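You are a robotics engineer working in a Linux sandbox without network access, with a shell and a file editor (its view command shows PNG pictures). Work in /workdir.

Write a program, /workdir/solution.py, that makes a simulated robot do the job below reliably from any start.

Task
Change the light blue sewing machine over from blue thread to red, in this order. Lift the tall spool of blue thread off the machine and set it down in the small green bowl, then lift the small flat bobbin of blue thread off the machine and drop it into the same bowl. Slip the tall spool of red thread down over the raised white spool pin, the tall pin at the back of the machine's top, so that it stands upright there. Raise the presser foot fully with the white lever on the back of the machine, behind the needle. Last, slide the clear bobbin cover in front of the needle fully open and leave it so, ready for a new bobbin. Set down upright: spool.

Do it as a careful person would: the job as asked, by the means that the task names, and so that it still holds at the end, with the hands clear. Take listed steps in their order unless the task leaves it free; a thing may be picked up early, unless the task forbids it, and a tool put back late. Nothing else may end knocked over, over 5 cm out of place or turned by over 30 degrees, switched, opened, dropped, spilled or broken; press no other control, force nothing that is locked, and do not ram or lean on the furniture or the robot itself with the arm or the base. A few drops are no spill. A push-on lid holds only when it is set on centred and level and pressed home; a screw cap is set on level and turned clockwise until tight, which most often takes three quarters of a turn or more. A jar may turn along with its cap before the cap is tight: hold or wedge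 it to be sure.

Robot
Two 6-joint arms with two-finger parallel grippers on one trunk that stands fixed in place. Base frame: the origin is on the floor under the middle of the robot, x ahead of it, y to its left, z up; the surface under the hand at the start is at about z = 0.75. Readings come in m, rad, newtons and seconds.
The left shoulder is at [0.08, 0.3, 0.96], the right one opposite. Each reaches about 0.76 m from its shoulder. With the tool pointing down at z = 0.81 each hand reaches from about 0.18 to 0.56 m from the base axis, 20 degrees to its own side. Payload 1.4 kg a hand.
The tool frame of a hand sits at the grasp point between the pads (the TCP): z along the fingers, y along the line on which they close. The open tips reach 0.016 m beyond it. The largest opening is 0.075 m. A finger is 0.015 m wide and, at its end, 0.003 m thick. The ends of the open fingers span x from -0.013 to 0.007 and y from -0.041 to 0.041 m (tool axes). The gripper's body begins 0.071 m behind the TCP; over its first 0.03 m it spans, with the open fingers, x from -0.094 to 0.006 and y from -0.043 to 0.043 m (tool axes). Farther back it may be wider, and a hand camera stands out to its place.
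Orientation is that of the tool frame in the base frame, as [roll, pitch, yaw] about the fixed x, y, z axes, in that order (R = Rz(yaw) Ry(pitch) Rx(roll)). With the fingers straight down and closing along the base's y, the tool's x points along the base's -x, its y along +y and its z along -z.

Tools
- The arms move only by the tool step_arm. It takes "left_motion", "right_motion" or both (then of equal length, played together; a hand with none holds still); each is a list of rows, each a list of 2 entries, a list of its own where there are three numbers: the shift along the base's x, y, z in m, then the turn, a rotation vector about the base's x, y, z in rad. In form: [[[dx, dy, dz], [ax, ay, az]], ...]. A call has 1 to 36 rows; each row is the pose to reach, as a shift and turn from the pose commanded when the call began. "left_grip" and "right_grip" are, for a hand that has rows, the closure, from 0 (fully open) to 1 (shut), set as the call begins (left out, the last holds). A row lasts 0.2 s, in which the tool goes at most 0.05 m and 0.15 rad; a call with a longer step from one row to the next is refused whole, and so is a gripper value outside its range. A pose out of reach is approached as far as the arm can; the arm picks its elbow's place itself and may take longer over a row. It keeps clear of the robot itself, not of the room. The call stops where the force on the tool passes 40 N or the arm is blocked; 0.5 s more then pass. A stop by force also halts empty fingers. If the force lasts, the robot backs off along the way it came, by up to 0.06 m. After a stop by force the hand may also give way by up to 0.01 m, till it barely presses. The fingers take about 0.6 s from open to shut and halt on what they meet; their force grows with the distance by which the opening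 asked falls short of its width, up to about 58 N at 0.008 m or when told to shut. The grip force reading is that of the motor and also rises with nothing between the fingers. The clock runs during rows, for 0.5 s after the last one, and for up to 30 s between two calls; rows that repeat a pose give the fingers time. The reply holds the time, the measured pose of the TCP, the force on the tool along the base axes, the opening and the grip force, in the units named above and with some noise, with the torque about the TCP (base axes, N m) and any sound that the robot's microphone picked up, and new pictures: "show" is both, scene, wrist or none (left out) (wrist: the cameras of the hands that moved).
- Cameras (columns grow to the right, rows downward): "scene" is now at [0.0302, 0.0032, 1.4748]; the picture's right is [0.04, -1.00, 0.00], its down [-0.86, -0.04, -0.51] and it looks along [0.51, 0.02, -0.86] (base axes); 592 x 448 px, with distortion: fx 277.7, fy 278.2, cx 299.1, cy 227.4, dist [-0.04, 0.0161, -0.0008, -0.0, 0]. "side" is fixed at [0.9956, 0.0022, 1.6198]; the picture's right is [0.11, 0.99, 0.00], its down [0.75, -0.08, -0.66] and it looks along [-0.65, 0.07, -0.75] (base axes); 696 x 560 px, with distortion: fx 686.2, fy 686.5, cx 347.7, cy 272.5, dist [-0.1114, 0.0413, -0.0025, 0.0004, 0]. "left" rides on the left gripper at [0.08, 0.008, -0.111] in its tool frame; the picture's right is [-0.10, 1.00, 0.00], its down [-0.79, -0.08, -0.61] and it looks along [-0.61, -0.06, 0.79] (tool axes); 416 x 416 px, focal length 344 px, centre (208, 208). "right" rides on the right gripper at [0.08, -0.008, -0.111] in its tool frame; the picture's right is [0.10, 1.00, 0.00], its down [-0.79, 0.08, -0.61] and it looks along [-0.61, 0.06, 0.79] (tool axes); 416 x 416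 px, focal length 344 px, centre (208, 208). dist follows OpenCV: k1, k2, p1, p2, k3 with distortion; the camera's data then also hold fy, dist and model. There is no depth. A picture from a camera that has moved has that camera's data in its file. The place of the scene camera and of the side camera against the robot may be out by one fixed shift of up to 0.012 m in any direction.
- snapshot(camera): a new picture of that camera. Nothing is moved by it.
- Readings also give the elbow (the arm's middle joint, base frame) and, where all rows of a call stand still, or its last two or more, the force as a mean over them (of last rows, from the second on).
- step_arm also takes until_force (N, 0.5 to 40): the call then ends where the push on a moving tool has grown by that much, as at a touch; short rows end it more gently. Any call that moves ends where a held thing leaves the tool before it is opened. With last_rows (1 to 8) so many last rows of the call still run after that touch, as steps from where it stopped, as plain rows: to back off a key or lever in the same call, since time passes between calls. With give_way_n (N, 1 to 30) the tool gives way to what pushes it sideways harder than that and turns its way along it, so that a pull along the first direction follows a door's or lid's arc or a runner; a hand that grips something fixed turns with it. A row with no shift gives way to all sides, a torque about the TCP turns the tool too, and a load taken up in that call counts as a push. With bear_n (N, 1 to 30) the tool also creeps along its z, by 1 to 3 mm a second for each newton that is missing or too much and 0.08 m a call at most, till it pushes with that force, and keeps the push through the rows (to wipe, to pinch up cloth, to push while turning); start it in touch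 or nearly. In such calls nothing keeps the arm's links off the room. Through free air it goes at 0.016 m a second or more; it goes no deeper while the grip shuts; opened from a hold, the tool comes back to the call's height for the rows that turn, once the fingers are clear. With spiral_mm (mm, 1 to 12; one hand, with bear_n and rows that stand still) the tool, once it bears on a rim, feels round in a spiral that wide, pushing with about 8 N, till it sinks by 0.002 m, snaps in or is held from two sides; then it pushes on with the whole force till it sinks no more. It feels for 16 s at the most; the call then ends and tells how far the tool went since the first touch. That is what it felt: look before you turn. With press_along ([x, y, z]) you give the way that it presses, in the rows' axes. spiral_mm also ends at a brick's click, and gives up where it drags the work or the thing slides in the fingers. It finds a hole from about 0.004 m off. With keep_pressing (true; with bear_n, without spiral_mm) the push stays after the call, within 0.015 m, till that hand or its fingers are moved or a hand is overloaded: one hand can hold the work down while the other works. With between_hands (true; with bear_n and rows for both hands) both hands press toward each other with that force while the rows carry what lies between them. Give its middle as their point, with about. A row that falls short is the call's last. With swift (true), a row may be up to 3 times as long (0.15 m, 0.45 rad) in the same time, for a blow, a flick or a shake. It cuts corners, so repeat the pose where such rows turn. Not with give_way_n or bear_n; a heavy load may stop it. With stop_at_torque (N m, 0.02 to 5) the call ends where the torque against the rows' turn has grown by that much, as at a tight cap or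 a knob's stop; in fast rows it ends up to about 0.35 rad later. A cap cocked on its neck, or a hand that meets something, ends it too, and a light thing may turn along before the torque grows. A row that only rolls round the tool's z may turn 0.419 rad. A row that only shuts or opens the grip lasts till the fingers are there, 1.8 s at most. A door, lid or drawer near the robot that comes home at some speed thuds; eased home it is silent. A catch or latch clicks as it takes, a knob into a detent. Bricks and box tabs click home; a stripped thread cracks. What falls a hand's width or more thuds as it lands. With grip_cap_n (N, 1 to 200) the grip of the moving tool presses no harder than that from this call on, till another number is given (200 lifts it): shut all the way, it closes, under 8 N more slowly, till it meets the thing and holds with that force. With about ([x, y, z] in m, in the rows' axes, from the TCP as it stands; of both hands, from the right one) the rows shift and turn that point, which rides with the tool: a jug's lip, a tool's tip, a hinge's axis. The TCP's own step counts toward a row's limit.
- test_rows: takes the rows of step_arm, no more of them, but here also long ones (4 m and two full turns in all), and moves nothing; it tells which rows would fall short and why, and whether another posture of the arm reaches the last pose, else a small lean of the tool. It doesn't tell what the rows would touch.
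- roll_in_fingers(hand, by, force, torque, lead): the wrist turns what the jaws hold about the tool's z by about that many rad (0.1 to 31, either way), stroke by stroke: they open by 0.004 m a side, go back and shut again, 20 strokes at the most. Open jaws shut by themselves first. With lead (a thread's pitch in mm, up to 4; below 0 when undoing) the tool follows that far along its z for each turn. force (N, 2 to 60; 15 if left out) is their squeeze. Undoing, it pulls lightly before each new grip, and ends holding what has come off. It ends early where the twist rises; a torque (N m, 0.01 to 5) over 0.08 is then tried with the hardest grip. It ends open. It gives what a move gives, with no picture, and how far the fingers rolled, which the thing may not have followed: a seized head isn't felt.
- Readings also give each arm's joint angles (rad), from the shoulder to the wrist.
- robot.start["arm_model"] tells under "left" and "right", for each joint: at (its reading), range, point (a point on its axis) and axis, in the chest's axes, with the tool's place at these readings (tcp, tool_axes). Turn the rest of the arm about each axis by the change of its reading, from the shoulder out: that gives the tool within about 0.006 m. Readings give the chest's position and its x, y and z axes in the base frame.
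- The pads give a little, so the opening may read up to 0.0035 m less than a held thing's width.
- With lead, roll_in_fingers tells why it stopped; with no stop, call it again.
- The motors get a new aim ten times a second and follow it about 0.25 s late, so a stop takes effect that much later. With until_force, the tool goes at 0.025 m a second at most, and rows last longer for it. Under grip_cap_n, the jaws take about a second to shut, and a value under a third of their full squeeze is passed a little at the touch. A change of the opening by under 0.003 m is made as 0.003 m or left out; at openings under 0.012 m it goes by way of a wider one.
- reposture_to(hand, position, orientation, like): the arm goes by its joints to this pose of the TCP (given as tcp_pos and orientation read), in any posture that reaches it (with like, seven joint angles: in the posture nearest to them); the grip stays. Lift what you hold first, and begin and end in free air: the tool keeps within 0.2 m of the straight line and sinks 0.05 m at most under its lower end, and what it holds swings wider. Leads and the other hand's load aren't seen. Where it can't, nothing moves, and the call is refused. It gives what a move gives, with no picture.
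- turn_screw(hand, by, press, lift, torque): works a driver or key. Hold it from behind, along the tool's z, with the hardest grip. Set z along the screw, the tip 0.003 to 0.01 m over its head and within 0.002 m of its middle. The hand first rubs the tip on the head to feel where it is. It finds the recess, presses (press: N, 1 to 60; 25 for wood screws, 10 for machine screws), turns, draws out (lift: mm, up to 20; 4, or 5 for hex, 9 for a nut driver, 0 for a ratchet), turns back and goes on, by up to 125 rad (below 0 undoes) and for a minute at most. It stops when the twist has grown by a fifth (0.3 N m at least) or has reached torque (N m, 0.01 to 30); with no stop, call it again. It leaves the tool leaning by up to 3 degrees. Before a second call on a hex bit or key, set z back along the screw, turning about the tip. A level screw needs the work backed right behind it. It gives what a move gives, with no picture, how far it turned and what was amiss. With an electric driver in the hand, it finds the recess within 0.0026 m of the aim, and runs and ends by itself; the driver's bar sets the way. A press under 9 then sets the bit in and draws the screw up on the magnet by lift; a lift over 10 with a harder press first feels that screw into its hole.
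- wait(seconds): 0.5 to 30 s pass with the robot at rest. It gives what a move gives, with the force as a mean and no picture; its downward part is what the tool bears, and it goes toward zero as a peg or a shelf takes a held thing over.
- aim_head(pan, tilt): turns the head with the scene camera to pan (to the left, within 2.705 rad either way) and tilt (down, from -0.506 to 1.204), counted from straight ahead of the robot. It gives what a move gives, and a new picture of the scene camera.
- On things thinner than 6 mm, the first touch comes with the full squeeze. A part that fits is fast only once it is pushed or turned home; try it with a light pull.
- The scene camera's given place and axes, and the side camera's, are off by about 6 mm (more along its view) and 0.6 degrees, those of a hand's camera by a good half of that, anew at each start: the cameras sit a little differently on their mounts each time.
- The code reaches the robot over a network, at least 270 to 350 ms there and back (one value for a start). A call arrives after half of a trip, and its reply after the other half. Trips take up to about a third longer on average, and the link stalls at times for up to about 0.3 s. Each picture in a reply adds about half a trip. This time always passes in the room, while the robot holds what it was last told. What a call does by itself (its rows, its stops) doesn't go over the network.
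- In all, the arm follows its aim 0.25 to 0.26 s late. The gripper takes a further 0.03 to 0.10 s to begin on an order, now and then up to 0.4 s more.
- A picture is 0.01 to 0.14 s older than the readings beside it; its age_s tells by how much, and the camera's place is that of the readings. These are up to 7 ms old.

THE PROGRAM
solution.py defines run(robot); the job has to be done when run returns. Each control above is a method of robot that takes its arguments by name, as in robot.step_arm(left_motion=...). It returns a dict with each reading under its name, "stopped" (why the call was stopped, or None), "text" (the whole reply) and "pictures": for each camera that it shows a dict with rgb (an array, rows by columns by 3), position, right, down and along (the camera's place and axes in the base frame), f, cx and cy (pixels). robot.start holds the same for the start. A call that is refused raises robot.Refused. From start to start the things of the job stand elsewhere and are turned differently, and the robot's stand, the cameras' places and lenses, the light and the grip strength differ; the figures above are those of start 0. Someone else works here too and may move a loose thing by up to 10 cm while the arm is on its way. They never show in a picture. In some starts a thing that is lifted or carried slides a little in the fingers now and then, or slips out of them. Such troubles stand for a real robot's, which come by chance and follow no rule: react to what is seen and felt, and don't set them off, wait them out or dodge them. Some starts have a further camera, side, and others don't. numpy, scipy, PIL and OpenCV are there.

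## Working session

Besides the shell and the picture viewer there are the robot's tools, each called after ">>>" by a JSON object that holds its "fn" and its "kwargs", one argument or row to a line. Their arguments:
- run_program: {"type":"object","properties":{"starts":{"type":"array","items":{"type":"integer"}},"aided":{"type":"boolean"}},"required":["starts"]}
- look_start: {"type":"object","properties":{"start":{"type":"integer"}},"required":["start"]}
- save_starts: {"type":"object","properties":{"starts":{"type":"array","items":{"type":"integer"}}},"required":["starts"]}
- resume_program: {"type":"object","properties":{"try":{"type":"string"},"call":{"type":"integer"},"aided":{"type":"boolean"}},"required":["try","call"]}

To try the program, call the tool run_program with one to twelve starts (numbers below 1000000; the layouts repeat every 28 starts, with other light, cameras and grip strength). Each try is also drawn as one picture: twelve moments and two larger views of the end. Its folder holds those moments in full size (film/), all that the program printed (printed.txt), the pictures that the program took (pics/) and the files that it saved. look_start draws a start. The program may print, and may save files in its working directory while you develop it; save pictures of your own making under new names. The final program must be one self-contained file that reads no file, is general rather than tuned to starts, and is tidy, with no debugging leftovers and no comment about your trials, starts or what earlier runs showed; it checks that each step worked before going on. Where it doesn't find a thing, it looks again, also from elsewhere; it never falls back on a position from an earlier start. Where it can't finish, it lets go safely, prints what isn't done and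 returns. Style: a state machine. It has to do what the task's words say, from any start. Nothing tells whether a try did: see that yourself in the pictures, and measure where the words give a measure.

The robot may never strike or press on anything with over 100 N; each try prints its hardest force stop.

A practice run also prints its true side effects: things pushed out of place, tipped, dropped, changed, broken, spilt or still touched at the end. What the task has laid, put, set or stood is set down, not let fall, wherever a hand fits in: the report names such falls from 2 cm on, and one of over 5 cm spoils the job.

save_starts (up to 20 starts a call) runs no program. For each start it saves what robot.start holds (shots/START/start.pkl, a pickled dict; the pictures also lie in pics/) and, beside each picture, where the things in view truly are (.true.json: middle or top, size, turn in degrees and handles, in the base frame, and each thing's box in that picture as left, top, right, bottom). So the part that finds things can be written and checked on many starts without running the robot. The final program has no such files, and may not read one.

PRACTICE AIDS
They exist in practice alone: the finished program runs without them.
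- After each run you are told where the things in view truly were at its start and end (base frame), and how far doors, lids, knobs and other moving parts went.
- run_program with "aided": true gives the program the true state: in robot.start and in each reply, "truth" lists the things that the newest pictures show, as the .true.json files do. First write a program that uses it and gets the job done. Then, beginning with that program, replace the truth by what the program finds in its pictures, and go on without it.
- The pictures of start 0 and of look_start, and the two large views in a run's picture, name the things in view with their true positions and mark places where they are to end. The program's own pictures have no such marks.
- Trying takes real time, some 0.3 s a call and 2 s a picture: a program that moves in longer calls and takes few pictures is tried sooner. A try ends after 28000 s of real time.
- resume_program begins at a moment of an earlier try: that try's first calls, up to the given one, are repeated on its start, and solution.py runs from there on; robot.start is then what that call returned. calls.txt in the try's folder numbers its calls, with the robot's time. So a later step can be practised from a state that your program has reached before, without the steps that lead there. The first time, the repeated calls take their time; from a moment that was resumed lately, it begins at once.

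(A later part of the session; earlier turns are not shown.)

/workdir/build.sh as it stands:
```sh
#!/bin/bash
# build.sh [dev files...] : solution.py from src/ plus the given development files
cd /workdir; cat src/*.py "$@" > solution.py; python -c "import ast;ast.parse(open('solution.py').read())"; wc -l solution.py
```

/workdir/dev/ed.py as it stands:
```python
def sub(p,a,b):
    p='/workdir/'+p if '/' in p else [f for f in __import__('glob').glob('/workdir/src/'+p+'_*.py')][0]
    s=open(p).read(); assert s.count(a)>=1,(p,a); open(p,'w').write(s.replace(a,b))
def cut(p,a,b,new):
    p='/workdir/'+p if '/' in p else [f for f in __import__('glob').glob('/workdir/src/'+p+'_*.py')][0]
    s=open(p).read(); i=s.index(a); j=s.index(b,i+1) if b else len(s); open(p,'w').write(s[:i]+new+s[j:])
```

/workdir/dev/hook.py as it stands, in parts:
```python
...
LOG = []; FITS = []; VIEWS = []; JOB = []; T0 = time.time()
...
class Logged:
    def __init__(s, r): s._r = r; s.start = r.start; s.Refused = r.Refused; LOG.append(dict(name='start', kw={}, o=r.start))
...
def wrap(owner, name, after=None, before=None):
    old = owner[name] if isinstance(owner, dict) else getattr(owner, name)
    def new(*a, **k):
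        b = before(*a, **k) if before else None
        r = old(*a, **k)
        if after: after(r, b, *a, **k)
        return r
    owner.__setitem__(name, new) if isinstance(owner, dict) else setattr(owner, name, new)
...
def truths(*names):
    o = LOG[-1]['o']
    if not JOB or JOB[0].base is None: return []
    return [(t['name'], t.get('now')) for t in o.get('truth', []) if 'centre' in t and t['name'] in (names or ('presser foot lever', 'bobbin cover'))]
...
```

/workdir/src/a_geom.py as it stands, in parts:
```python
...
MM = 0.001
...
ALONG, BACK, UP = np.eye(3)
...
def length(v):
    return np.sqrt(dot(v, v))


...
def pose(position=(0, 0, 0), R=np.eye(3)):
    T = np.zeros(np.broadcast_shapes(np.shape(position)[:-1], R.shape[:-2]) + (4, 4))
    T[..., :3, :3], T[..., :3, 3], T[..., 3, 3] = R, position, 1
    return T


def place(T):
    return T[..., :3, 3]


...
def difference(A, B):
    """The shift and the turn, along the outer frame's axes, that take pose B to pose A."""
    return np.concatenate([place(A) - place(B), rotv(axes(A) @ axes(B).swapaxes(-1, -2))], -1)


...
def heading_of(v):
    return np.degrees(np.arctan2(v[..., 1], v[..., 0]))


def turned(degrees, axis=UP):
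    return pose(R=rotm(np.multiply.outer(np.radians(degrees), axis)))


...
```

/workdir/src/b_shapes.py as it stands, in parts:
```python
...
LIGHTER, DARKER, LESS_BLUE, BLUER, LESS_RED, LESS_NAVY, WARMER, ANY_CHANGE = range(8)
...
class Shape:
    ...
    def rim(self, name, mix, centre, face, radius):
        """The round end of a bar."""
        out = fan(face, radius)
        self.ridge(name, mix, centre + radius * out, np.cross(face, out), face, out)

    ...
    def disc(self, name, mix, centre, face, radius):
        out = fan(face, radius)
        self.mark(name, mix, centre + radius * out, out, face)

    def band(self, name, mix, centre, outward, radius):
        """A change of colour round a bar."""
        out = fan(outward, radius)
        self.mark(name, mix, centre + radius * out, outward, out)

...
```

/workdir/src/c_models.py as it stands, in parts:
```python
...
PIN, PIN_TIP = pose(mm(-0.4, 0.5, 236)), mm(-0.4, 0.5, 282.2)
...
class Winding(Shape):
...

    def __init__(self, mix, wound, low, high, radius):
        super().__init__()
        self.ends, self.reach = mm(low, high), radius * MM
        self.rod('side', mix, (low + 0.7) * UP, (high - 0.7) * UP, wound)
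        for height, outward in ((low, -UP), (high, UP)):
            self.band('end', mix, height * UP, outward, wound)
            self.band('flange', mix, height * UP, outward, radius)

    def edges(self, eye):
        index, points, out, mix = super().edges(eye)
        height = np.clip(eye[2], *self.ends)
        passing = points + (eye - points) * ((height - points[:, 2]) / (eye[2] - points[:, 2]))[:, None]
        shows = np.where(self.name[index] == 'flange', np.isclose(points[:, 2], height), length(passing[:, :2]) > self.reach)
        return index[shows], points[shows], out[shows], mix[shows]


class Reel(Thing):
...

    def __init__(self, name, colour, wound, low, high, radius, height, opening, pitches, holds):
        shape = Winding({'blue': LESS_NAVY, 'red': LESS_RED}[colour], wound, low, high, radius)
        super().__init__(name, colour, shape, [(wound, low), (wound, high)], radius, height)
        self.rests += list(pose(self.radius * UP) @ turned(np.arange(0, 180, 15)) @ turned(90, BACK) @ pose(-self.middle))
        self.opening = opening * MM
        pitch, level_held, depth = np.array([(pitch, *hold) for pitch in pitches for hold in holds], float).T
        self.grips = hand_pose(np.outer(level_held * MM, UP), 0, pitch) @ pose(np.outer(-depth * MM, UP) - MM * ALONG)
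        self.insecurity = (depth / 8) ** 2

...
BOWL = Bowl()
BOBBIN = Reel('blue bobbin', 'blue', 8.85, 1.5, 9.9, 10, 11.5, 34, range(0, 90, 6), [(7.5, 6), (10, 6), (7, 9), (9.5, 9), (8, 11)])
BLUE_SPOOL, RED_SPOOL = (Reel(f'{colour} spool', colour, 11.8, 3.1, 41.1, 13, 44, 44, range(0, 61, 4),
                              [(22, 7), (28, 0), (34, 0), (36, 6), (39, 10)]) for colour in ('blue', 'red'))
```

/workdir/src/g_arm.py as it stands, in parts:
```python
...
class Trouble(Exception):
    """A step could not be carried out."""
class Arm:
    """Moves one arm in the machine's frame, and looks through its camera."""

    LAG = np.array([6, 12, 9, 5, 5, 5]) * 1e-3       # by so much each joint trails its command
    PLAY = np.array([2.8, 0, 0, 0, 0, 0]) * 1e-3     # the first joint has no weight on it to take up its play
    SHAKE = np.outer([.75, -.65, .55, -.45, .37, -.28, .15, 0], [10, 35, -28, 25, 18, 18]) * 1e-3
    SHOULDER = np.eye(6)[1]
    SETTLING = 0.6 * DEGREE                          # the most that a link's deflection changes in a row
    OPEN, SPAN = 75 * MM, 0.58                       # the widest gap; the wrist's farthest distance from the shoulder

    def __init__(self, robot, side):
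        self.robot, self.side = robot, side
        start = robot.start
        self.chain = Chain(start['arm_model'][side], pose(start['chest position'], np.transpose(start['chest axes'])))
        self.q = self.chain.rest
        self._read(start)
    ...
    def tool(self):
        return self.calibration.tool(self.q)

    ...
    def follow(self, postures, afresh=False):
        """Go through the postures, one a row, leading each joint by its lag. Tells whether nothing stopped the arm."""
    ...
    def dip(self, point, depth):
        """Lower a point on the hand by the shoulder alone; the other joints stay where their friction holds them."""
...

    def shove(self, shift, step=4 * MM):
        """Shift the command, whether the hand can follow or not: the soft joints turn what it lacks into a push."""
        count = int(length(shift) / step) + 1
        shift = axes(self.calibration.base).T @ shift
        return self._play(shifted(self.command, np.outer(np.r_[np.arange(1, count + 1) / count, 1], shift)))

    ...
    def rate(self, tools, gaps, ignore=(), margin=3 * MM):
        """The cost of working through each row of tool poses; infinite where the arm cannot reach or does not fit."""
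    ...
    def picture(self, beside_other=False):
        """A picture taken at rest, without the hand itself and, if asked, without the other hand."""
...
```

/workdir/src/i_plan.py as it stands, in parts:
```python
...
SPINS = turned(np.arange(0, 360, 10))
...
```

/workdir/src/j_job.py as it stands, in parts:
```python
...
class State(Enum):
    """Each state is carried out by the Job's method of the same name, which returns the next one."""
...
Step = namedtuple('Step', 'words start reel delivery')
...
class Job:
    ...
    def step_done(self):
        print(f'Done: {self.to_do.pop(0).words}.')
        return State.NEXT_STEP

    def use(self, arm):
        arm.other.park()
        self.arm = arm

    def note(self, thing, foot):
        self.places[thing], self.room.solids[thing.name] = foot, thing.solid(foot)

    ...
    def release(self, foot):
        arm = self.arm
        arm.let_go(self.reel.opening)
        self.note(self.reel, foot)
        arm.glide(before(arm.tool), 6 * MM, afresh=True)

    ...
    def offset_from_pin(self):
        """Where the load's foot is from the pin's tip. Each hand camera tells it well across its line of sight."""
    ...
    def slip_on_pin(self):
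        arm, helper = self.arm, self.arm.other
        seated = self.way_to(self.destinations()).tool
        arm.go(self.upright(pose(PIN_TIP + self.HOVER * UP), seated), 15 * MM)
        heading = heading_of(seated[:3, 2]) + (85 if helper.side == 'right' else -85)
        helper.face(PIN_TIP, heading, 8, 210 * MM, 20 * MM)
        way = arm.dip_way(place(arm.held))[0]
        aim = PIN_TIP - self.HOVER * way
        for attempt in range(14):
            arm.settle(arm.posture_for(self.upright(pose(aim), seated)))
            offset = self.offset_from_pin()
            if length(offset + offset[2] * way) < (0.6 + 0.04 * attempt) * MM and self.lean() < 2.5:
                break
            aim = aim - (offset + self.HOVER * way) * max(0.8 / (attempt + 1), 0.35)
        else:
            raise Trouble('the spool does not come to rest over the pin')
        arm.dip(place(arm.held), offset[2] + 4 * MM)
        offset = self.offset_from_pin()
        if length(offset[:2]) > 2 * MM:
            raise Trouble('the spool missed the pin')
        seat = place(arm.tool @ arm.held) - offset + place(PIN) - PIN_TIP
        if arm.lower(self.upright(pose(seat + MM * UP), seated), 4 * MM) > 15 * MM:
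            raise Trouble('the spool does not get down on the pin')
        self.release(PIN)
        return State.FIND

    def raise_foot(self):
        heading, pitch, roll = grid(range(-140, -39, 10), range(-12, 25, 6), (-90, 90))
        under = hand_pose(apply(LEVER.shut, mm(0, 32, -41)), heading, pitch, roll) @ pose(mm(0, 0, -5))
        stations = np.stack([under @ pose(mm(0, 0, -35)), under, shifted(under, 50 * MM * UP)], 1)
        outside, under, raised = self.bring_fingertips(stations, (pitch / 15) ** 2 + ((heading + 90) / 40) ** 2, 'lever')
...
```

```bash
cd /workdir/dev && cat > /tmp/t.py <<'E'
from ed import *
sub('c',"""        shows = np.where(self.name[index] == 'flange', np.isclose(points[:, 2], height), length(passing[:, :2]) > self.reach)
""","""        shows = np.select([self.name[index] == 'flange', self.name[index] == 'underside'],
                          [np.isclose(points[:, 2], height), eye[2] < 0], length(passing[:, :2]) > self.reach)
""")
sub('c',"def __init__(self, mix, wound, low, high, radius):","def __init__(self, mix, wound, low, high, radius, bore):")
sub('c',"""            self.band('flange', mix, height * UP, outward, radius)
""","""            self.band('flange', mix, height * UP, outward, radius)
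        if bore:
            self.disc('underside', LIGHTER, (0, 0, 0), -UP, bore)
            self.rim('underside', ANY_CHANGE, (0, 0, 0), -UP, radius)
""")
sub('c',"radius, height, opening, pitches, holds):","radius, height, bore, opening, pitches, holds):")
sub('c',"[colour], wound, low, high, radius)","[colour], wound, low, high, radius, bore)")
sub('c',"8.85, 1.5, 9.9, 10, 11.5, 34, range(0, 90, 6), [","8.85, 1.5, 9.9, 10, 11.5, None, 34, range(0, 90, 6),\n              [")
sub('c',"11.8, 3.1, 41.1, 13, 44, 44,","11.8, 3.1, 41.1, 13, 44, 4, 44,")
sub('g',"    def shove(self",'''    def sink(self, target):
        """Take the load toward a pose within the arm's own plane; the joints that would swing it aside stay at rest."""
        foot, weights = self.tool @ self.held, np.repeat([1, 0.03], 3)
        moves = difference(self.calibration.tool(self.q + 1e-3 * self.PLANAR) @ self.held, foot) / 1e-3
        step = np.linalg.lstsq((moves * weights).T, difference(target, foot) * weights, rcond=None)[0] @ self.PLANAR
        self.follow(self.q + np.outer(np.linspace(0.25, 1, 4), step))

    def shove(self''')
sub('g',"    SHOULDER = np.eye(6)[1]\n","    SHOULDER, PLANAR = np.eye(6)[1], np.eye(6)[1:4]\n")
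cut('j',"        arm.dip(place(arm.held), offset[2]","        self.release(PIN)","""        arm.dip(place(arm.held), offset[2] + 4 * MM)
        offset = self.offset_from_pin()
        if length(offset[:2]) > 2 * MM:
            raise Trouble('the spool missed the pin')
        seat = place(arm.tool @ arm.held) - offset + place(PIN) - PIN_TIP
        for _ in range(10):
            foot = arm.tool @ arm.held
            height = (place(foot) - seat)[2]
            if height < 11 * MM:
                break
            arm.sink(pose(seat + max(height - 8 * MM, 8 * MM) * UP) @ turned(heading_of(foot[:3, 0])))
        else:
            raise Trouble('the spool does not get down on the pin')
""")
open('/workdir/dev/x7.py','w').write('''

# experiment: slip the blue spool on the pin again and again
STEPS = (STEPS[0],) + (Step('pin', State.FIND, BLUE_SPOOL, State.SLIP_ON_PIN),) * 6
RNG = np.random.default_rng(1)
Job.destinations = lambda s: PIN @ SPINS
Job.detours = lambda s: (np.full((1, 2, 80), np.inf), np.full(1, np.inf))
def _find(s):
    s.note(BLUE_SPOOL, PIN); s.use(s.arms[0])
    BLUE_SPOOL.insecurity = RNG.random(80) * 1.5 + (BLUE_SPOOL.grips[:, 2, 3] < .03) * 3
    s.arms[1].rate = lambda tools, gaps, ignore=(), margin=.003, a=s.arms[1]: Arm.rate(a, tools, gaps, ignore, margin) + (1e3 if tools.ndim > 4 else 0)
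    return State.GRASP
Job.find = _find
_slip = Job.slip_on_pin
def _slip2(s):
    _slip(s); s.arm.picture(); print('RESULT', truths('spool pin'), [t['centre'] for t in LOG[-1]['o']['truth'] if t['name'] == 'thread spool'][:1]); return s.step_done()
Job.slip_on_pin = _slip2
def _sunk(r, b, s, T):
    F = s.tool @ s.held; s.picture()
    print('   sink', (place(F) - place(T)) * 1e3, 'z %.0f' % (F[2, 3] * 1e3 - 236), 'lean', F[:2, 2] * 57.3, truths('spool pin'))
wrap(Arm, 'sink', _sunk)
''')
E
python < /tmp/t.py; cd .. && ./build.sh dev/hook.py dev/x7.py
```

```text
1981 solution.py
```

>>> {"fn": "run_program", "kwargs": {
  "starts": [9,19,21,3],
  "aided": true
}}

```text
start 9: the program ran to its end; ended at 642 s after 343 calls; force stops 0; side effects: none; picture: runs/025_start9/film.png
truly, at the start (base frame, m): thread spool middle [0.65, -0.033, 1.008], turned 0.0 degrees; small bowl middle [0.332, -0.178, 0.773], turned -52.0 degrees; wound bobbin middle [0.67, -0.056, 0.996], turned 0.0 degrees; thread spool middle [0.691, 0.018, 0.772], turned -174.0 degrees; spool pin seat top [0.65, -0.033, 0.986], turned 0.0 degrees; presser foot lever middle [0.501, 0.009, 0.885], turned to -0.0 degrees (shut 0.0, open 55.0); empty bobbin middle [0.545, -0.35, 0.756], turned 0.0 degrees; wound bobbin middle [0.535, -0.23, 0.756], turned 0.0 degrees; tension dial middle [0.517, -0.104, 0.954], turned to 80.0 degrees (shut 0.0, open 160.0); stitch dial middle [0.574, -0.12, 0.947], turned to 40.0 degrees (shut 0.0, open 280.0); presser foot middle [0.5, -0.038, 0.843], slid to -0.0 (shut 0.0, open 0.008); dotted cotton patch middle [0.602, -0.486, 0.751], its own corners [[0.539, -0.574, 0.751], [0.667, -0.568, 0.751], [0.662, -0.401, 0.751], [0.535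, -0.408, 0.752]], 100% lying open; sewing machine middle [0.573, -0.063, 0.875], turned 0.0 degrees; reverse lever middle [0.655, -0.113, 0.851], slid to -0.0 (shut 0.0, open 0.012); accessory drawer middle [0.615, -0.085, 0.767], slid to 0.0 (shut 0.0, open 0.06); thread spool middle [0.725, -0.34, 0.772], turned 0.0 degrees
truly, at the end (base frame, m): thread spool middle [0.649, -0.032, 1.008], turned -7.0 degrees; small bowl middle [0.332, -0.178, 0.773], turned -52.0 degrees; wound bobbin middle [0.67, -0.056, 0.996], turned 0.0 degrees; thread spool middle [0.691, 0.018, 0.772], turned -174.0 degrees; spool pin seat top [0.65, -0.033, 0.986], turned 0.0 degrees; presser foot lever middle [0.501, 0.009, 0.885], turned to -0.0 degrees (shut 0.0, open 55.0); bobbin cover middle [0.503, -0.091, 0.816], slid to 0.0 (shut 0.0, open 0.034); tension dial middle [0.517, -0.104, 0.954], turned to 80.0 degrees (shut 0.0, open 160.0); stitch dial middle [0.574, -0.12, 0.947], turned to 40.0 degrees (shut 0.0, open 280.0); wound bobbin middle [0.535, -0.23, 0.756], turned 0.0 degrees; presser foot middle [0.5, -0.038, 0.843], slid to -0.0 (shut 0.0, open 0.008); empty bobbin middle [0.545, -0.35, 0.756], turned 0.0 degrees; sewing machine middle [0.573, -0.063, 0.875], turned 0.0 degrees
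truly, parts that move: presser foot lever turns from 0 (shut) to 55 (open) degrees: -0 at the start, -0 to -0 on the way, -0 at the end; tension dial turns from 0 (shut) to 160 (open) degrees: 80 at the start, 80 to 80 on the way, 80 at the end; stitch dial turns from 0 (shut) to 280 (open) degrees: 40 at the start, 40 to 40 on the way, 40 at the end; presser foot slides from 0 (shut) to 8 (open) mm: -0 at the start, -0 to -0 on the way, -0 at the end; reverse lever slides from 0 (shut) to 12 (open) mm: -0 at the start, -0 to -0 on the way, -0 at the end; accessory drawer slides from 0 (shut) to 60 (open) mm: 0 at the start, 0 to 0 on the way, 0 at the end; spool pin slides from 0 (shut) to 32 (open) mm: 32 at the start, 31.3 to 32 on the way, 31.5 at the end; winder spindle turns from 0 (shut) to 360 (open) degrees: -0 at the start, -0 to -0 on the way, 0 at the end
RESULT [('spool pin', 0.032)] [[0.648, -0.033, 1.008]]
RESULT [('spool pin', 0.032)] [[0.65, -0.032, 1.008]]
RESULT [('spool pin', 0.0313)] [[0.65, -0.032, 1.008]]
RESULT [('spool pin', 0.032)] [[0.65, -0.033, 1.008]]
RESULT [('spool pin', 0.032)] [[0.649, -0.033, 1.008]]
RESULT [('spool pin', 0.0315)] [[0.649, -0.032, 1.008]]

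start 19: the program ran to its end; ended at 636 s after 315 calls; force stops 0; side effects: spool pin was changed; picture: runs/025_start19/film.png
truly, at the start (base frame, m): thread spool middle [0.7, 0.017, 1.008], turned 0.0 degrees; small bowl middle [0.358, -0.058, 0.773], turned -171.0 degrees; wound bobbin middle [0.72, -0.006, 0.996], turned 0.0 degrees; thread spool middle [0.762, 0.137, 0.772], turned 33.0 degrees; spool pin seat top [0.7, 0.017, 0.986], turned 0.0 degrees; presser foot lever middle [0.551, 0.059, 0.885], turned to -0.0 degrees (shut 0.0, open 55.0); empty bobbin middle [0.595, -0.3, 0.756], turned 0.0 degrees; wound bobbin middle [0.585, -0.18, 0.756], turned 0.0 degrees; tension dial middle [0.567, -0.054, 0.954], turned to 80.0 degrees (shut 0.0, open 160.0); dotted cotton patch middle [0.652, -0.436, 0.751], its own corners [[0.589, -0.524, 0.751], [0.717, -0.518, 0.751], [0.712, -0.351, 0.751], [0.585, -0.358, 0.752]], 100% lying open; presser foot middle [0.55, 0.012, 0.843], slid to -0.0 (shut 0.0, open 0.008); stitch dial middle [0.624, -0.07, 0.947], turned to 40.0 degrees (shut 0.0, open 280.0); sewing machine middle [0.623, -0.013, 0.875], turned 0.0 degrees; reverse lever middle [0.705, -0.063, 0.851], slid to -0.0 (shut 0.0, open 0.012); thread spool middle [0.775, -0.29, 0.772], turned 0.0 degrees; accessory drawer middle [0.665, -0.035, 0.767], slid to 0.0 (shut 0.0, open 0.06)
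truly, at the end (base frame, m): thread spool middle [0.699, 0.017, 1.008], turned 2.0 degrees; small bowl middle [0.358, -0.058, 0.773], turned -171.0 degrees; wound bobbin middle [0.72, -0.006, 0.996], turned 0.0 degrees; thread spool middle [0.762, 0.137, 0.772], turned 33.0 degrees; spool pin seat top [0.7, 0.017, 0.986], turned 0.0 degrees; presser foot lever middle [0.551, 0.059, 0.885], turned to -0.0 degrees (shut 0.0, open 55.0); bobbin cover middle [0.553, -0.041, 0.816], slid to 0.0 (shut 0.0, open 0.034); tension dial middle [0.567, -0.054, 0.954], turned to 80.0 degrees (shut 0.0, open 160.0); stitch dial middle [0.624, -0.07, 0.947], turned to 40.0 degrees (shut 0.0, open 280.0); empty bobbin middle [0.595, -0.3, 0.756], turned 0.0 degrees; presser foot middle [0.55, 0.012, 0.843], slid to -0.0 (shut 0.0, open 0.008); wound bobbin middle [0.585, -0.18, 0.756], turned 0.0 degrees
truly, parts that move: presser foot lever turns from 0 (shut) to 55 (open) degrees: -0 at the start, -0 to -0 on the way, -0 at the end; tension dial turns from 0 (shut) to 160 (open) degrees: 80 at the start, 80 to 80 on the way, 80 at the end; presser foot slides from 0 (shut) to 8 (open) mm: -0 at the start, -0 to -0 on the way, -0 at the end; stitch dial turns from 0 (shut) to 280 (open) degrees: 40 at the start, 40 to 40 on the way, 40 at the end; reverse lever slides from 0 (shut) to 12 (open) mm: -0 at the start, -0 to -0 on the way, -0 at the end; accessory drawer slides from 0 (shut) to 60 (open) mm: 0 at the start, 0 to 0 on the way, 0 at the end; spool pin slides from 0 (shut) to 32 (open) mm: 32 at the start, 15.2 to 32 on the way, 15.2 at the end; winder spindle turns from 0 (shut) to 360 (open) degrees: -0 at the start, -0 to -0 on the way, 0 at the end
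RESULT [('spool pin', 0.032)] [[0.699, 0.017, 1.008]]
RESULT [('spool pin', 0.032)] [[0.699, 0.017, 1.008]]
RESULT [('spool pin', 0.032)] [[0.7, 0.017, 1.008]]
RESULT [('spool pin', 0.032)] [[0.699, 0.017, 1.008]]
RESULT [('spool pin', 0.032)] [[0.699, 0.017, 1.008]]
SLIP_ON_PIN: the place is out of the left arm's reach
RESULT [('spool pin', 0.0152)] [[0.699, 0.017, 1.008]]

start 21: the program ran to its end; ended at 694 s after 344 calls; force stops 0; side effects: spool pin was changed; picture: runs/025_start21/film.png
truly, at the start (base frame, m): thread spool middle [0.65, -0.083, 1.008], turned 0.0 degrees; small bowl middle [0.318, -0.114, 0.773], turned -45.0 degrees; wound bobbin middle [0.67, -0.106, 0.996], turned 0.0 degrees; thread spool middle [0.668, 0.019, 0.772], turned 143.0 degrees; spool pin seat top [0.65, -0.083, 0.986], turned 0.0 degrees; presser foot lever middle [0.501, -0.041, 0.885], turned to -0.0 degrees (shut 0.0, open 55.0); bobbin cover middle [0.503, -0.141, 0.816], slid to 0.0 (shut 0.0, open 0.034); wound bobbin middle [0.535, -0.28, 0.756], turned 0.0 degrees; stitch dial middle [0.574, -0.17, 0.947], turned to 40.0 degrees (shut 0.0, open 280.0); presser foot middle [0.5, -0.088, 0.843], slid to -0.0 (shut 0.0, open 0.008); sewing machine middle [0.573, -0.113, 0.875], turned 0.0 degrees; dotted cotton patch middle [0.602, -0.536, 0.751], its own corners [[0.539, -0.624, 0.751], [0.667, -0.618, 0.751], [0.662, -0.451, 0.751], [0.535, -0.458, 0.752]], 100% lying open; winder spindle middle [0.67, -0.106, 0.995], turned to -0.0 degrees (shut 0.0, open 360.0); power switch middle [0.713, -0.141, 0.853], slid to -0.0 (shut 0.0, open 0.01); thread spool middle [0.725, -0.39, 0.772], turned 0.0 degrees; pedal plug middle [0.718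, -0.135, 0.809], turned 90.0 degrees
truly, at the end (base frame, m): thread spool middle [0.649, -0.083, 1.008], turned -7.0 degrees; small bowl middle [0.318, -0.114, 0.773], turned -45.0 degrees; wound bobbin middle [0.67, -0.106, 0.996], turned 0.0 degrees; thread spool middle [0.668, 0.019, 0.772], turned 143.0 degrees; spool pin seat top [0.65, -0.083, 0.986], turned 0.0 degrees; presser foot lever middle [0.501, -0.041, 0.885], turned to -0.0 degrees (shut 0.0, open 55.0); bobbin cover middle [0.503, -0.141, 0.816], slid to 0.0 (shut 0.0, open 0.034); tension dial middle [0.517, -0.154, 0.954], turned to 80.0 degrees (shut 0.0, open 160.0); stitch dial middle [0.574, -0.17, 0.947], turned to 40.0 degrees (shut 0.0, open 280.0); needle bar middle [0.502, -0.101, 0.873], slid to 0.0003 (shut 0.0, open 0.022); presser foot middle [0.5, -0.088, 0.843], slid to -0.0 (shut 0.0, open 0.008); wound bobbin middle [0.535, -0.28, 0.756], turned 0.0 degrees; sewing machine middle [0.573, -0.113, 0.875], turned 0.0 degrees; empty bobbin middle [0.545, -0.4, 0.756], turned 0.0 degrees; winder spindle middle [0.67, -0.106, 0.995], turned to 0.0 degrees (shut 0.0, open 360.0); reverse lever middle [0.655, -0.163, 0.851], slid to -0.0 (shut 0.0, open 0.012)
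truly, parts that move: presser foot lever turns from 0 (shut) to 55 (open) degrees: -0 at the start, -0 to -0 on the way, -0 at the end; bobbin cover slides from 0 (shut) to 34 (open) mm: 0 at the start, 0 to 0 on the way, 0 at the end; stitch dial turns from 0 (shut) to 280 (open) degrees: 40 at the start, 40 to 40 on the way, 40 at the end; presser foot slides from 0 (shut) to 8 (open) mm: -0 at the start, -0 to -0 on the way, -0 at the end; winder spindle turns from 0 (shut) to 360 (open) degrees: -0 at the start, -0 to -0 on the way, 0 at the end; power switch slides from 0 (shut) to 10 (open) mm: -0 at the start, -0 to -0 on the way, -0 at the end; handwheel turns from 0 (shut) to 360 (open) degrees: -0 at the start, -0 to -0 on the way, 0 at the end; tension dial turns from 0 (shut) to 160 (open) degrees: 80 at the start, 80 to 80 on the way, 80 at the end
RESULT [('spool pin', 0.032)] [[0.649, -0.083, 1.008]]
RESULT [('spool pin', 0.0312)] [[0.65, -0.083, 1.008]]
RESULT [('spool pin', 0.0293)] [[0.649, -0.082, 1.008]]
RESULT [('spool pin', 0.032)] [[0.65, -0.083, 1.008]]
RESULT [('spool pin', 0.032)] [[0.649, -0.083, 1.008]]
RESULT [('spool pin', 0.0228)] [[0.649, -0.083, 1.008]]

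start 3: the program ran to its end; ended at 660 s after 330 calls; force stops 0; side effects: none; picture: runs/025_start3/film.png
truly, at the start (base frame, m): thread spool middle [0.65, -0.083, 1.008], turned 0.0 degrees; small bowl middle [0.29, -0.19, 0.773], turned 158.0 degrees; wound bobbin middle [0.67, -0.106, 0.996], turned 0.0 degrees; thread spool middle [0.674, -0.029, 0.772], turned 148.0 degrees; spool pin seat top [0.65, -0.083, 0.986], turned 0.0 degrees; presser foot lever middle [0.501, -0.041, 0.885], turned to -0.0 degrees (shut 0.0, open 55.0); bobbin cover middle [0.503, -0.141, 0.816], slid to 0.0 (shut 0.0, open 0.034); wound bobbin middle [0.535, -0.28, 0.756], turned 0.0 degrees; stitch dial middle [0.574, -0.17, 0.947], turned to 40.0 degrees (shut 0.0, open 280.0); presser foot middle [0.5, -0.088, 0.843], slid to -0.0 (shut 0.0, open 0.008); sewing machine middle [0.573, -0.113, 0.875], turned 0.0 degrees; accessory drawer middle [0.615, -0.135, 0.767], slid to 0.0 (shut 0.0, open 0.06); dotted cotton patch middle [0.602, -0.536, 0.751], its own corners [[0.539, -0.624, 0.751], [0.667, -0.618, 0.751], [0.662, -0.451, 0.751], [0.535, -0.458, 0.752]], 100% lying open; winder spindle middle [0.67, -0.106, 0.995], turned to -0.0 degrees (shut 0.0, open 360.0); power switch middle [0.713, -0.141, 0.853], slid to -0.0 (shut 0.0, open 0.01); thread spool middle [0.725, -0.39, 0.772], turned 0.0 degrees
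truly, at the end (base frame, m): thread spool middle [0.65, -0.083, 1.008], turned -7.0 degrees; small bowl middle [0.29, -0.19, 0.773], turned 158.0 degrees; wound bobbin middle [0.67, -0.106, 0.996], turned 0.0 degrees; thread spool middle [0.674, -0.029, 0.772], turned 148.0 degrees; spool pin seat top [0.65, -0.083, 0.986], turned 0.0 degrees; presser foot lever middle [0.501, -0.041, 0.885], turned to -0.0 degrees (shut 0.0, open 55.0); bobbin cover middle [0.503, -0.141, 0.816], slid to 0.0 (shut 0.0, open 0.034); tension dial middle [0.517, -0.154, 0.954], turned to 80.0 degrees (shut 0.0, open 160.0); stitch dial middle [0.574, -0.17, 0.947], turned to 40.0 degrees (shut 0.0, open 280.0); needle bar middle [0.502, -0.101, 0.873], slid to 0.0003 (shut 0.0, open 0.022); presser foot middle [0.5, -0.088, 0.843], slid to -0.0 (shut 0.0, open 0.008); wound bobbin middle [0.535, -0.28, 0.756], turned 0.0 degrees; sewing machine middle [0.573, -0.113, 0.875], turned 0.0 degrees; empty bobbin middle [0.545, -0.4, 0.756], turned 0.0 degrees; winder spindle middle [0.67, -0.106, 0.995], turned to 0.0 degrees (shut 0.0, open 360.0)
truly, parts that move: presser foot lever turns from 0 (shut) to 55 (open) degrees: -0 at the start, -0 to -0 on the way, -0 at the end; bobbin cover slides from 0 (shut) to 34 (open) mm: 0 at the start, 0 to 0 on the way, 0 at the end; stitch dial turns from 0 (shut) to 280 (open) degrees: 40 at the start, 40 to 40 on the way, 40 at the end; presser foot slides from 0 (shut) to 8 (open) mm: -0 at the start, -0 to -0 on the way, -0 at the end; accessory drawer slides from 0 (shut) to 60 (open) mm: 0 at the start, 0 to 0 on the way, 0 at the end; winder spindle turns from 0 (shut) to 360 (open) degrees: -0 at the start, -0 to -0 on the way, 0 at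 the end; power switch slides from 0 (shut) to 10 (open) mm: -0 at the start, -0 to -0 on the way, -0 at the end; handwheel turns from 0 (shut) to 360 (open) degrees: -0 at the start, -0 to -0 on the way, -0 at the end
RESULT [('spool pin', 0.032)] [[0.649, -0.082, 1.008]]
RESULT [('spool pin', 0.032)] [[0.649, -0.082, 1.008]]
RESULT [('spool pin', 0.0317)] [[0.649, -0.083, 1.008]]
RESULT [('spool pin', 0.0317)] [[0.651, -0.083, 1.008]]
RESULT [('spool pin', 0.0317)] [[0.649, -0.082, 1.008]]
RESULT [('spool pin', 0.0317)] [[0.65, -0.083, 1.008]]
```

```bash
cd /workdir/runs; for d in 025_*; do echo $d; awk '/=> offset/{n++; l=$0} /sink/{if(!s){sub(/kin.*lean/,"lean",l); sub(/fits.*\]\] /,"",l); print n, l}; s=1; m=m" |"$0} /RESULT/{gsub(/   sink |spool pin|[\(\)\047,]|  /,"",m); print m; n=0;s=0;m=""}' $d/out.txt | cut -c1-300; done
```

```text
025_start19
5     => offset [-0.1 -0.  -3.9] miss [-0.5  0.1] lean 1.4 [('spool pin', 0.032)]
 |[-0.20.1 -4.6] z 30 lean [ 0.5 -0.2] [ 0.032] |[-0.60.31.7] z 24 lean [-0.0.] [ 0.032] |[-0.3 -0. 3.3] z 19 lean [-0.40.2] [ 0.032] |[ 0.2 -0.13.5] z 15 lean [-0.30.2] [ 0.032] |[-0.40.11.6] z 10 lean [-0.10.2] [ 0.032]
5     => offset [ 0.2 -0.4 -5.1] miss [-0.3 -0.2] lean 1.6 [('spool pin', 0.032)]
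 |[-0.90.5 -1.8] z 31 lean [ 0.3 -0.2] [ 0.032] |[-0.70.80.1] z 23 lean [ 0.2 -0.2] [ 0.032] |[0.2 0.2 2.4] z 17 lean [-0.40.1] [ 0.032] |[-0.40.20.5] z 10 lean [-0.20.1] [ 0.032]
6     => offset [ 0.7  0.3 -0.9] miss [0.6 0.4] lean 1.3 [('spool pin', 0.032)]
 |[-0.50.4 -5.2] z 31 lean [ 0.7 -0.3] [ 0.032] |[-0. 0. 1.7] z 25 lean [-0.40.2] [ 0.032] |[-0.30.14.8] z 22 lean [-0.40.2] [ 0.032] |[-0.-0. 1.4] z 15 lean [-0.20.1] [ 0.032] |[-0.10. 1.7] z 9 lean [-0.10.1] [ 0.032]
4     => offset [ 0.6 -0.7 -5. ] miss [ 0.2 -0.5] lean 1.2 [('spool pin', 0.032)]
 |[-1.20.2 -8.3] z 25 lean [ 0.9 -0.6] [ 0.032] |[-0.4 -0.14.5] z 22 lean [-0.5 -0. ] [ 0.032] |[-1.1 -0.11.2] z 15 lean [-0.40.1] [ 0.032] |[-0.2 -0.41.3] z 10 lean [-0.30. ] [ 0.032]
3     => offset [ 0.5 -0.6 -4.5] miss [ 0.1 -0.4] lean 1.5 [('spool pin', 0.032)]
 |[-0.90.8 -8.7] z 26 lean [ 0.7 -0.5] [ 0.032] |[-0.60.83.3] z 21 lean [-0.4 -0. ] [ 0.032] |[ 0.30.8 -0.6] z 13 lean [ 0.-0.2] [ 0.032] |[-0.50.7 -3.7] z 5 lean [ 0.3 -0.2] [ 0.032]
10     => offset [ 1.4 -0.7 -5. ] miss [ 1.  -0.5] lean 2.2 [('spool pin', 0.032)]
 |[ 0.5 -0. 1.9] z 35 lean [-0.7 -0.2] [ 0.032] |[-0.10.2 -6.8] z 20 lean [ 0.4 -0.7] [ 0.0276] |[-0.10.22.4] z 15 lean [-0.6 -0.3] [ 0.0249] |[-0.10.2 -3.1] z 5 lean [-0.3 -0.3] [ 0.0152]
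025_start21
3     => offset [ 0.4 -0.6 -6.2] miss [-0.1 -0.2] lean 1.9 [('spool pin', 0.032)]
 |[-0.20.4 -3. ] z 29 lean [ 0.3 -0.2] [ 0.032] |[-0.20.50. ] z 21 lean [-0.0.] [ 0.032] |[-0.40.80.1] z 13 lean [-0.20.1] [ 0.032] |[0.2 0.2 3.5] z 11 lean [-0.30.3] [ 0.032] |[-0.70.9 -2.6] z 5 lean [ 0.4 -0.3] [ 0.032]
13     => offset [ 0.4 -0.2 -3. ] miss [0.1 0. ] lean 1.1 [('spool pin', 0.032)]
 |[-0.20.4 -4.9] z 30 lean [ 0.5 -0.3] [ 0.0312] |[-1.11.21.4] z 24 lean [-0.10.1] [ 0.0312] |[0.1 0.2 4.1] z 20 lean [-0.70.6] [ 0.0312] |[0.0.3 0.5] z 12 lean [-0.10.1] [ 0.0312] |[ 0.50.1 -4.8] z 3 lean [ 0.2 -0. ] [ 0.0312]
6     => offset [ 0.4 -0.5 -4.5] miss [ 0.  -0.3] lean 1.4 [('spool pin', 0.0312)]
 |[-0.1 -0.1 -7. ] z 27 lean [ 0.6 -0.4] [ 0.0293] |[-0.80.23.2] z 22 lean [-0.0.] [ 0.0293] |[ 0.4 -0.54.6] z 19 lean [-0.90.6] [ 0.0293] |[-1.10.6 -0.6] z 10 lean [ 0.2 -0.1] [ 0.0293]
6     => offset [ 0.6  0.1 -4.6] miss [0.2 0.3] lean 1.4 [('spool pin', 0.032)]
 |[ 0. 0.7 -5. ] z 30 lean [ 0.7 -0.5] [ 0.032] |[-0.30.81.7] z 24 lean [-0.30.1] [ 0.032] |[-0.20.72.7] z 18 lean [-0.60.4] [ 0.032] |[-0.20.6 -1.2] z 9 lean [ 0. -0.] [ 0.032]
4     => offset [ 0.4 -0.6 -4.1] miss [ 0.  -0.4] lean 1.5 [('spool pin', 0.032)]
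 |[-0.-0.4 -3.6] z 31 lean [ 0.6 -0.3] [ 0.032] |[-0.20.11.6] z 25 lean [-0.10.2] [ 0.032] |[-0.3 -0.31.2] z 18 lean [-0.10.2] [ 0.032] |[-0.1 -0.1 -1.1] z 9 lean [ 0.3 -0.1] [ 0.032]
15     => offset [-0.  -0.9 -4.8] miss [-0.5 -0.7] lean 1.7 [('spool pin', 0.0227)]
 |[-1.2 -0.1 -4.3] z 30 lean [ 0.1 -0.2] [ 0.0228] |[-1.2 -0.-2.1] z 19 lean [ 0.1 -0.1] [ 0.0228] |[-1.10. 0.2] z 12 lean [-0.-0.1] [ 0.0228] |[-0.7 -0.31.2] z 10 lean [-0.30.1] [ 0.0228]
025_start3
4     => offset [-0.2 -0.9 -3. ] miss [-0.5 -0.7] lean 1.4 [('spool pin', 0.032)]
 |[-0.7 -0.5 -5.8] z 29 lean [ 0.5 -0.2] [ 0.032] |[-1.-0.24. ] z 25 lean [-0. 0.3] [ 0.032] |[-0.7 -0. 2. ] z 19 lean [-0.40.5] [ 0.032] |[ 0.2 -0.53.6] z 15 lean [-0.40.3] [ 0.032] |[-0.7 -0.1 -3.9] z 4 lean [ 0.3 -0.1] [ 0.032]
10     => offset [ 1.2 -0.3 -7.3] miss [0.6 0. ] lean 1.6 [('spool pin', 0.032)]
 |[-0.30.7 -5.8] z 25 lean [ 0.7 -0.4] [ 0.032] |[-0.81.10.3] z 17 lean [-0. 0.1] [ 0.032] |[-0.31.13.7] z 13 lean [-0.30.3] [ 0.032] |[ 0.10.7 -2.8] z 5 lean [ 0.3 -0.1] [ 0.032]
8     => offset [ 0.4 -0.7 -3.1] miss [ 0.2 -0.5] lean 1.2 [('spool pin', 0.032)]
 |[-0.60.5 -4.2] z 31 lean [ 0.6 -0.2] [ 0.0317] |[-0.20.42.4] z 25 lean [-0.20.4] [ 0.0317] |[0.0.2 5.1] z 22 lean [-0.50.5] [ 0.0317] |[-0.50.60.5] z 14 lean [0.2 0.1] [ 0.0317] |[-0.60.80.9] z 9 lean [0.1 0.1] [ 0.0317]
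7     => offset [ 1.2  0.3 -4.4] miss [0.8 0.5] lean 1.4 [('spool pin', 0.0317)]
 |[ 0.21.1 -2.6] z 32 lean [ 0.5 -0.3] [ 0.0317] |[0.6 0.9 3.6] z 27 lean [-0.30.2] [ 0.0317] |[0.2 1.5 1.5] z 21 lean [-0.40.2] [ 0.0317] |[ 0.61.2 -1.2] z 11 lean [ 0.1 -0.2] [ 0.0317]
5     => offset [ 0.   0.4 -3.8] miss [-0.3  0.6] lean 1.5 [('spool pin', 0.0317)]
 |[-0.40.6 -4.1] z 31 lean [ 0.3 -0.2] [ 0.0317] |[-0.20.63.6] z 26 lean [-0.30.2] [ 0.0317] |[-0.30.8 -0.9] z 17 lean [ 0.1 -0.1] [ 0.0317] |[-0.21.1 -2.6] z 7 lean [ 0.2 -0.2] [ 0.0317]
6     => offset [ 0.8 -0.2 -5. ] miss [0.4 0. ] lean 1.5 [('spool pin', 0.0317)]
 |[-0.10.6 -5.6] z 28 lean [ 0.6 -0.5] [ 0.0317] |[0.0.6 4.5] z 25 lean [-0.30.1] [ 0.0317] |[-0. 0.71.8] z 18 lean [-0.40.2] [ 0.0317] |[0.2 0.6 0.1] z 10 lean [-0.1 -0.1] [ 0.0317]
025_start9
15     => offset [-0.1 -0.4 -5.8] miss [-0.6 -0.2] lean 1.7 [('spool pin', 0.032)]
 |[-1.40.3 -5.6] z 28 lean [ 0.6 -0.2] [ 0.032] |[-0.80.12.9] z 23 lean [-0.20.2] [ 0.032] |[-0.1 -0.32.1] z 17 lean [-0.10.2] [ 0.032] |[-1.10.20.9] z 10 lean [-0.10.2] [ 0.032]
8     => offset [ 0.5  0.9 -3. ] miss [0.2 1.1] lean 1.3 [('spool pin', 0.032)]
 |[-0.41.4 -4.2] z 30 lean [ 0.4 -0.3] [ 0.032] |[-0.21.31.9] z 24 lean [-0.1 -0.1] [ 0.032] |[0.4 1.4. ] z 20 lean [-0.50.2] [ 0.032] |[ 0.21.2 -4.4] z 8 lean [ 0.2 -0.3] [ 0.032]
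3     => offset [-0.1  1.2 -2. ] miss [-0.3  1.3] lean 0.1 [('spool pin', 0.0313)]
 |[-0.21.3 -8.2] z 27 lean [ 0.7 -0.3] [ 0.0313] |[-0.31.7 -4. ] z 15 lean [ 0.5 -0.2] [ 0.0313] |[ 0. 1.4 -0.1] z 7 lean [0.1 0. ] [ 0.0313]
8     => offset [ 0.5  0.  -5.3] miss [0.  0.3] lean 1.3 [('spool pin', 0.032)]
 |[-0.60.8 -5.3] z 29 lean [ 0.7 -0.5] [ 0.032] |[0.1 0.4 1.3] z 22 lean [-0.20. ] [ 0.032] |[-0.20.60.7] z 15 lean [-0.1 -0. ] [ 0.032] |[ 0.20.5 -3.6] z 6 lean [-0. -0.] [ 0.032]
7     => offset [-0.1 -0.6 -7.3] miss [-0.7 -0.3] lean 1.9 [('spool pin', 0.032)]
 |[-0.90.1 -2.5] z 30 lean [ 0.3 -0.3] [ 0.032] |[-1.0.5.] z 26 lean [-0.30.1] [ 0.032] |[-0.70.1 -0.8] z 17 lean [-0.20.1] [ 0.032] |[-0.4 -0.2 -2.4] z 7 lean [-0. -0.] [ 0.032]
5     => offset [-0.7  0.7 -2.6] miss [-1.   0.8] lean 4.0 [('spool pin', 0.032)]
 |[-0.90.81.2] z 37 lean [-0.90.2] [ 0.0315] |[-0.70.63.4] z 32 lean [-0.2 -0.1] [ 0.0315] |[-0.80.80.1] z 25 lean [-0.1 -0.2] [ 0.0315] |[-1.11.-3.3] z 13 lean [ 0.2 -0.4] [ 0.0315] |[-1.11.-3.8] z 4 lean [ 0.3 -0.4] [ 0.0315]
```

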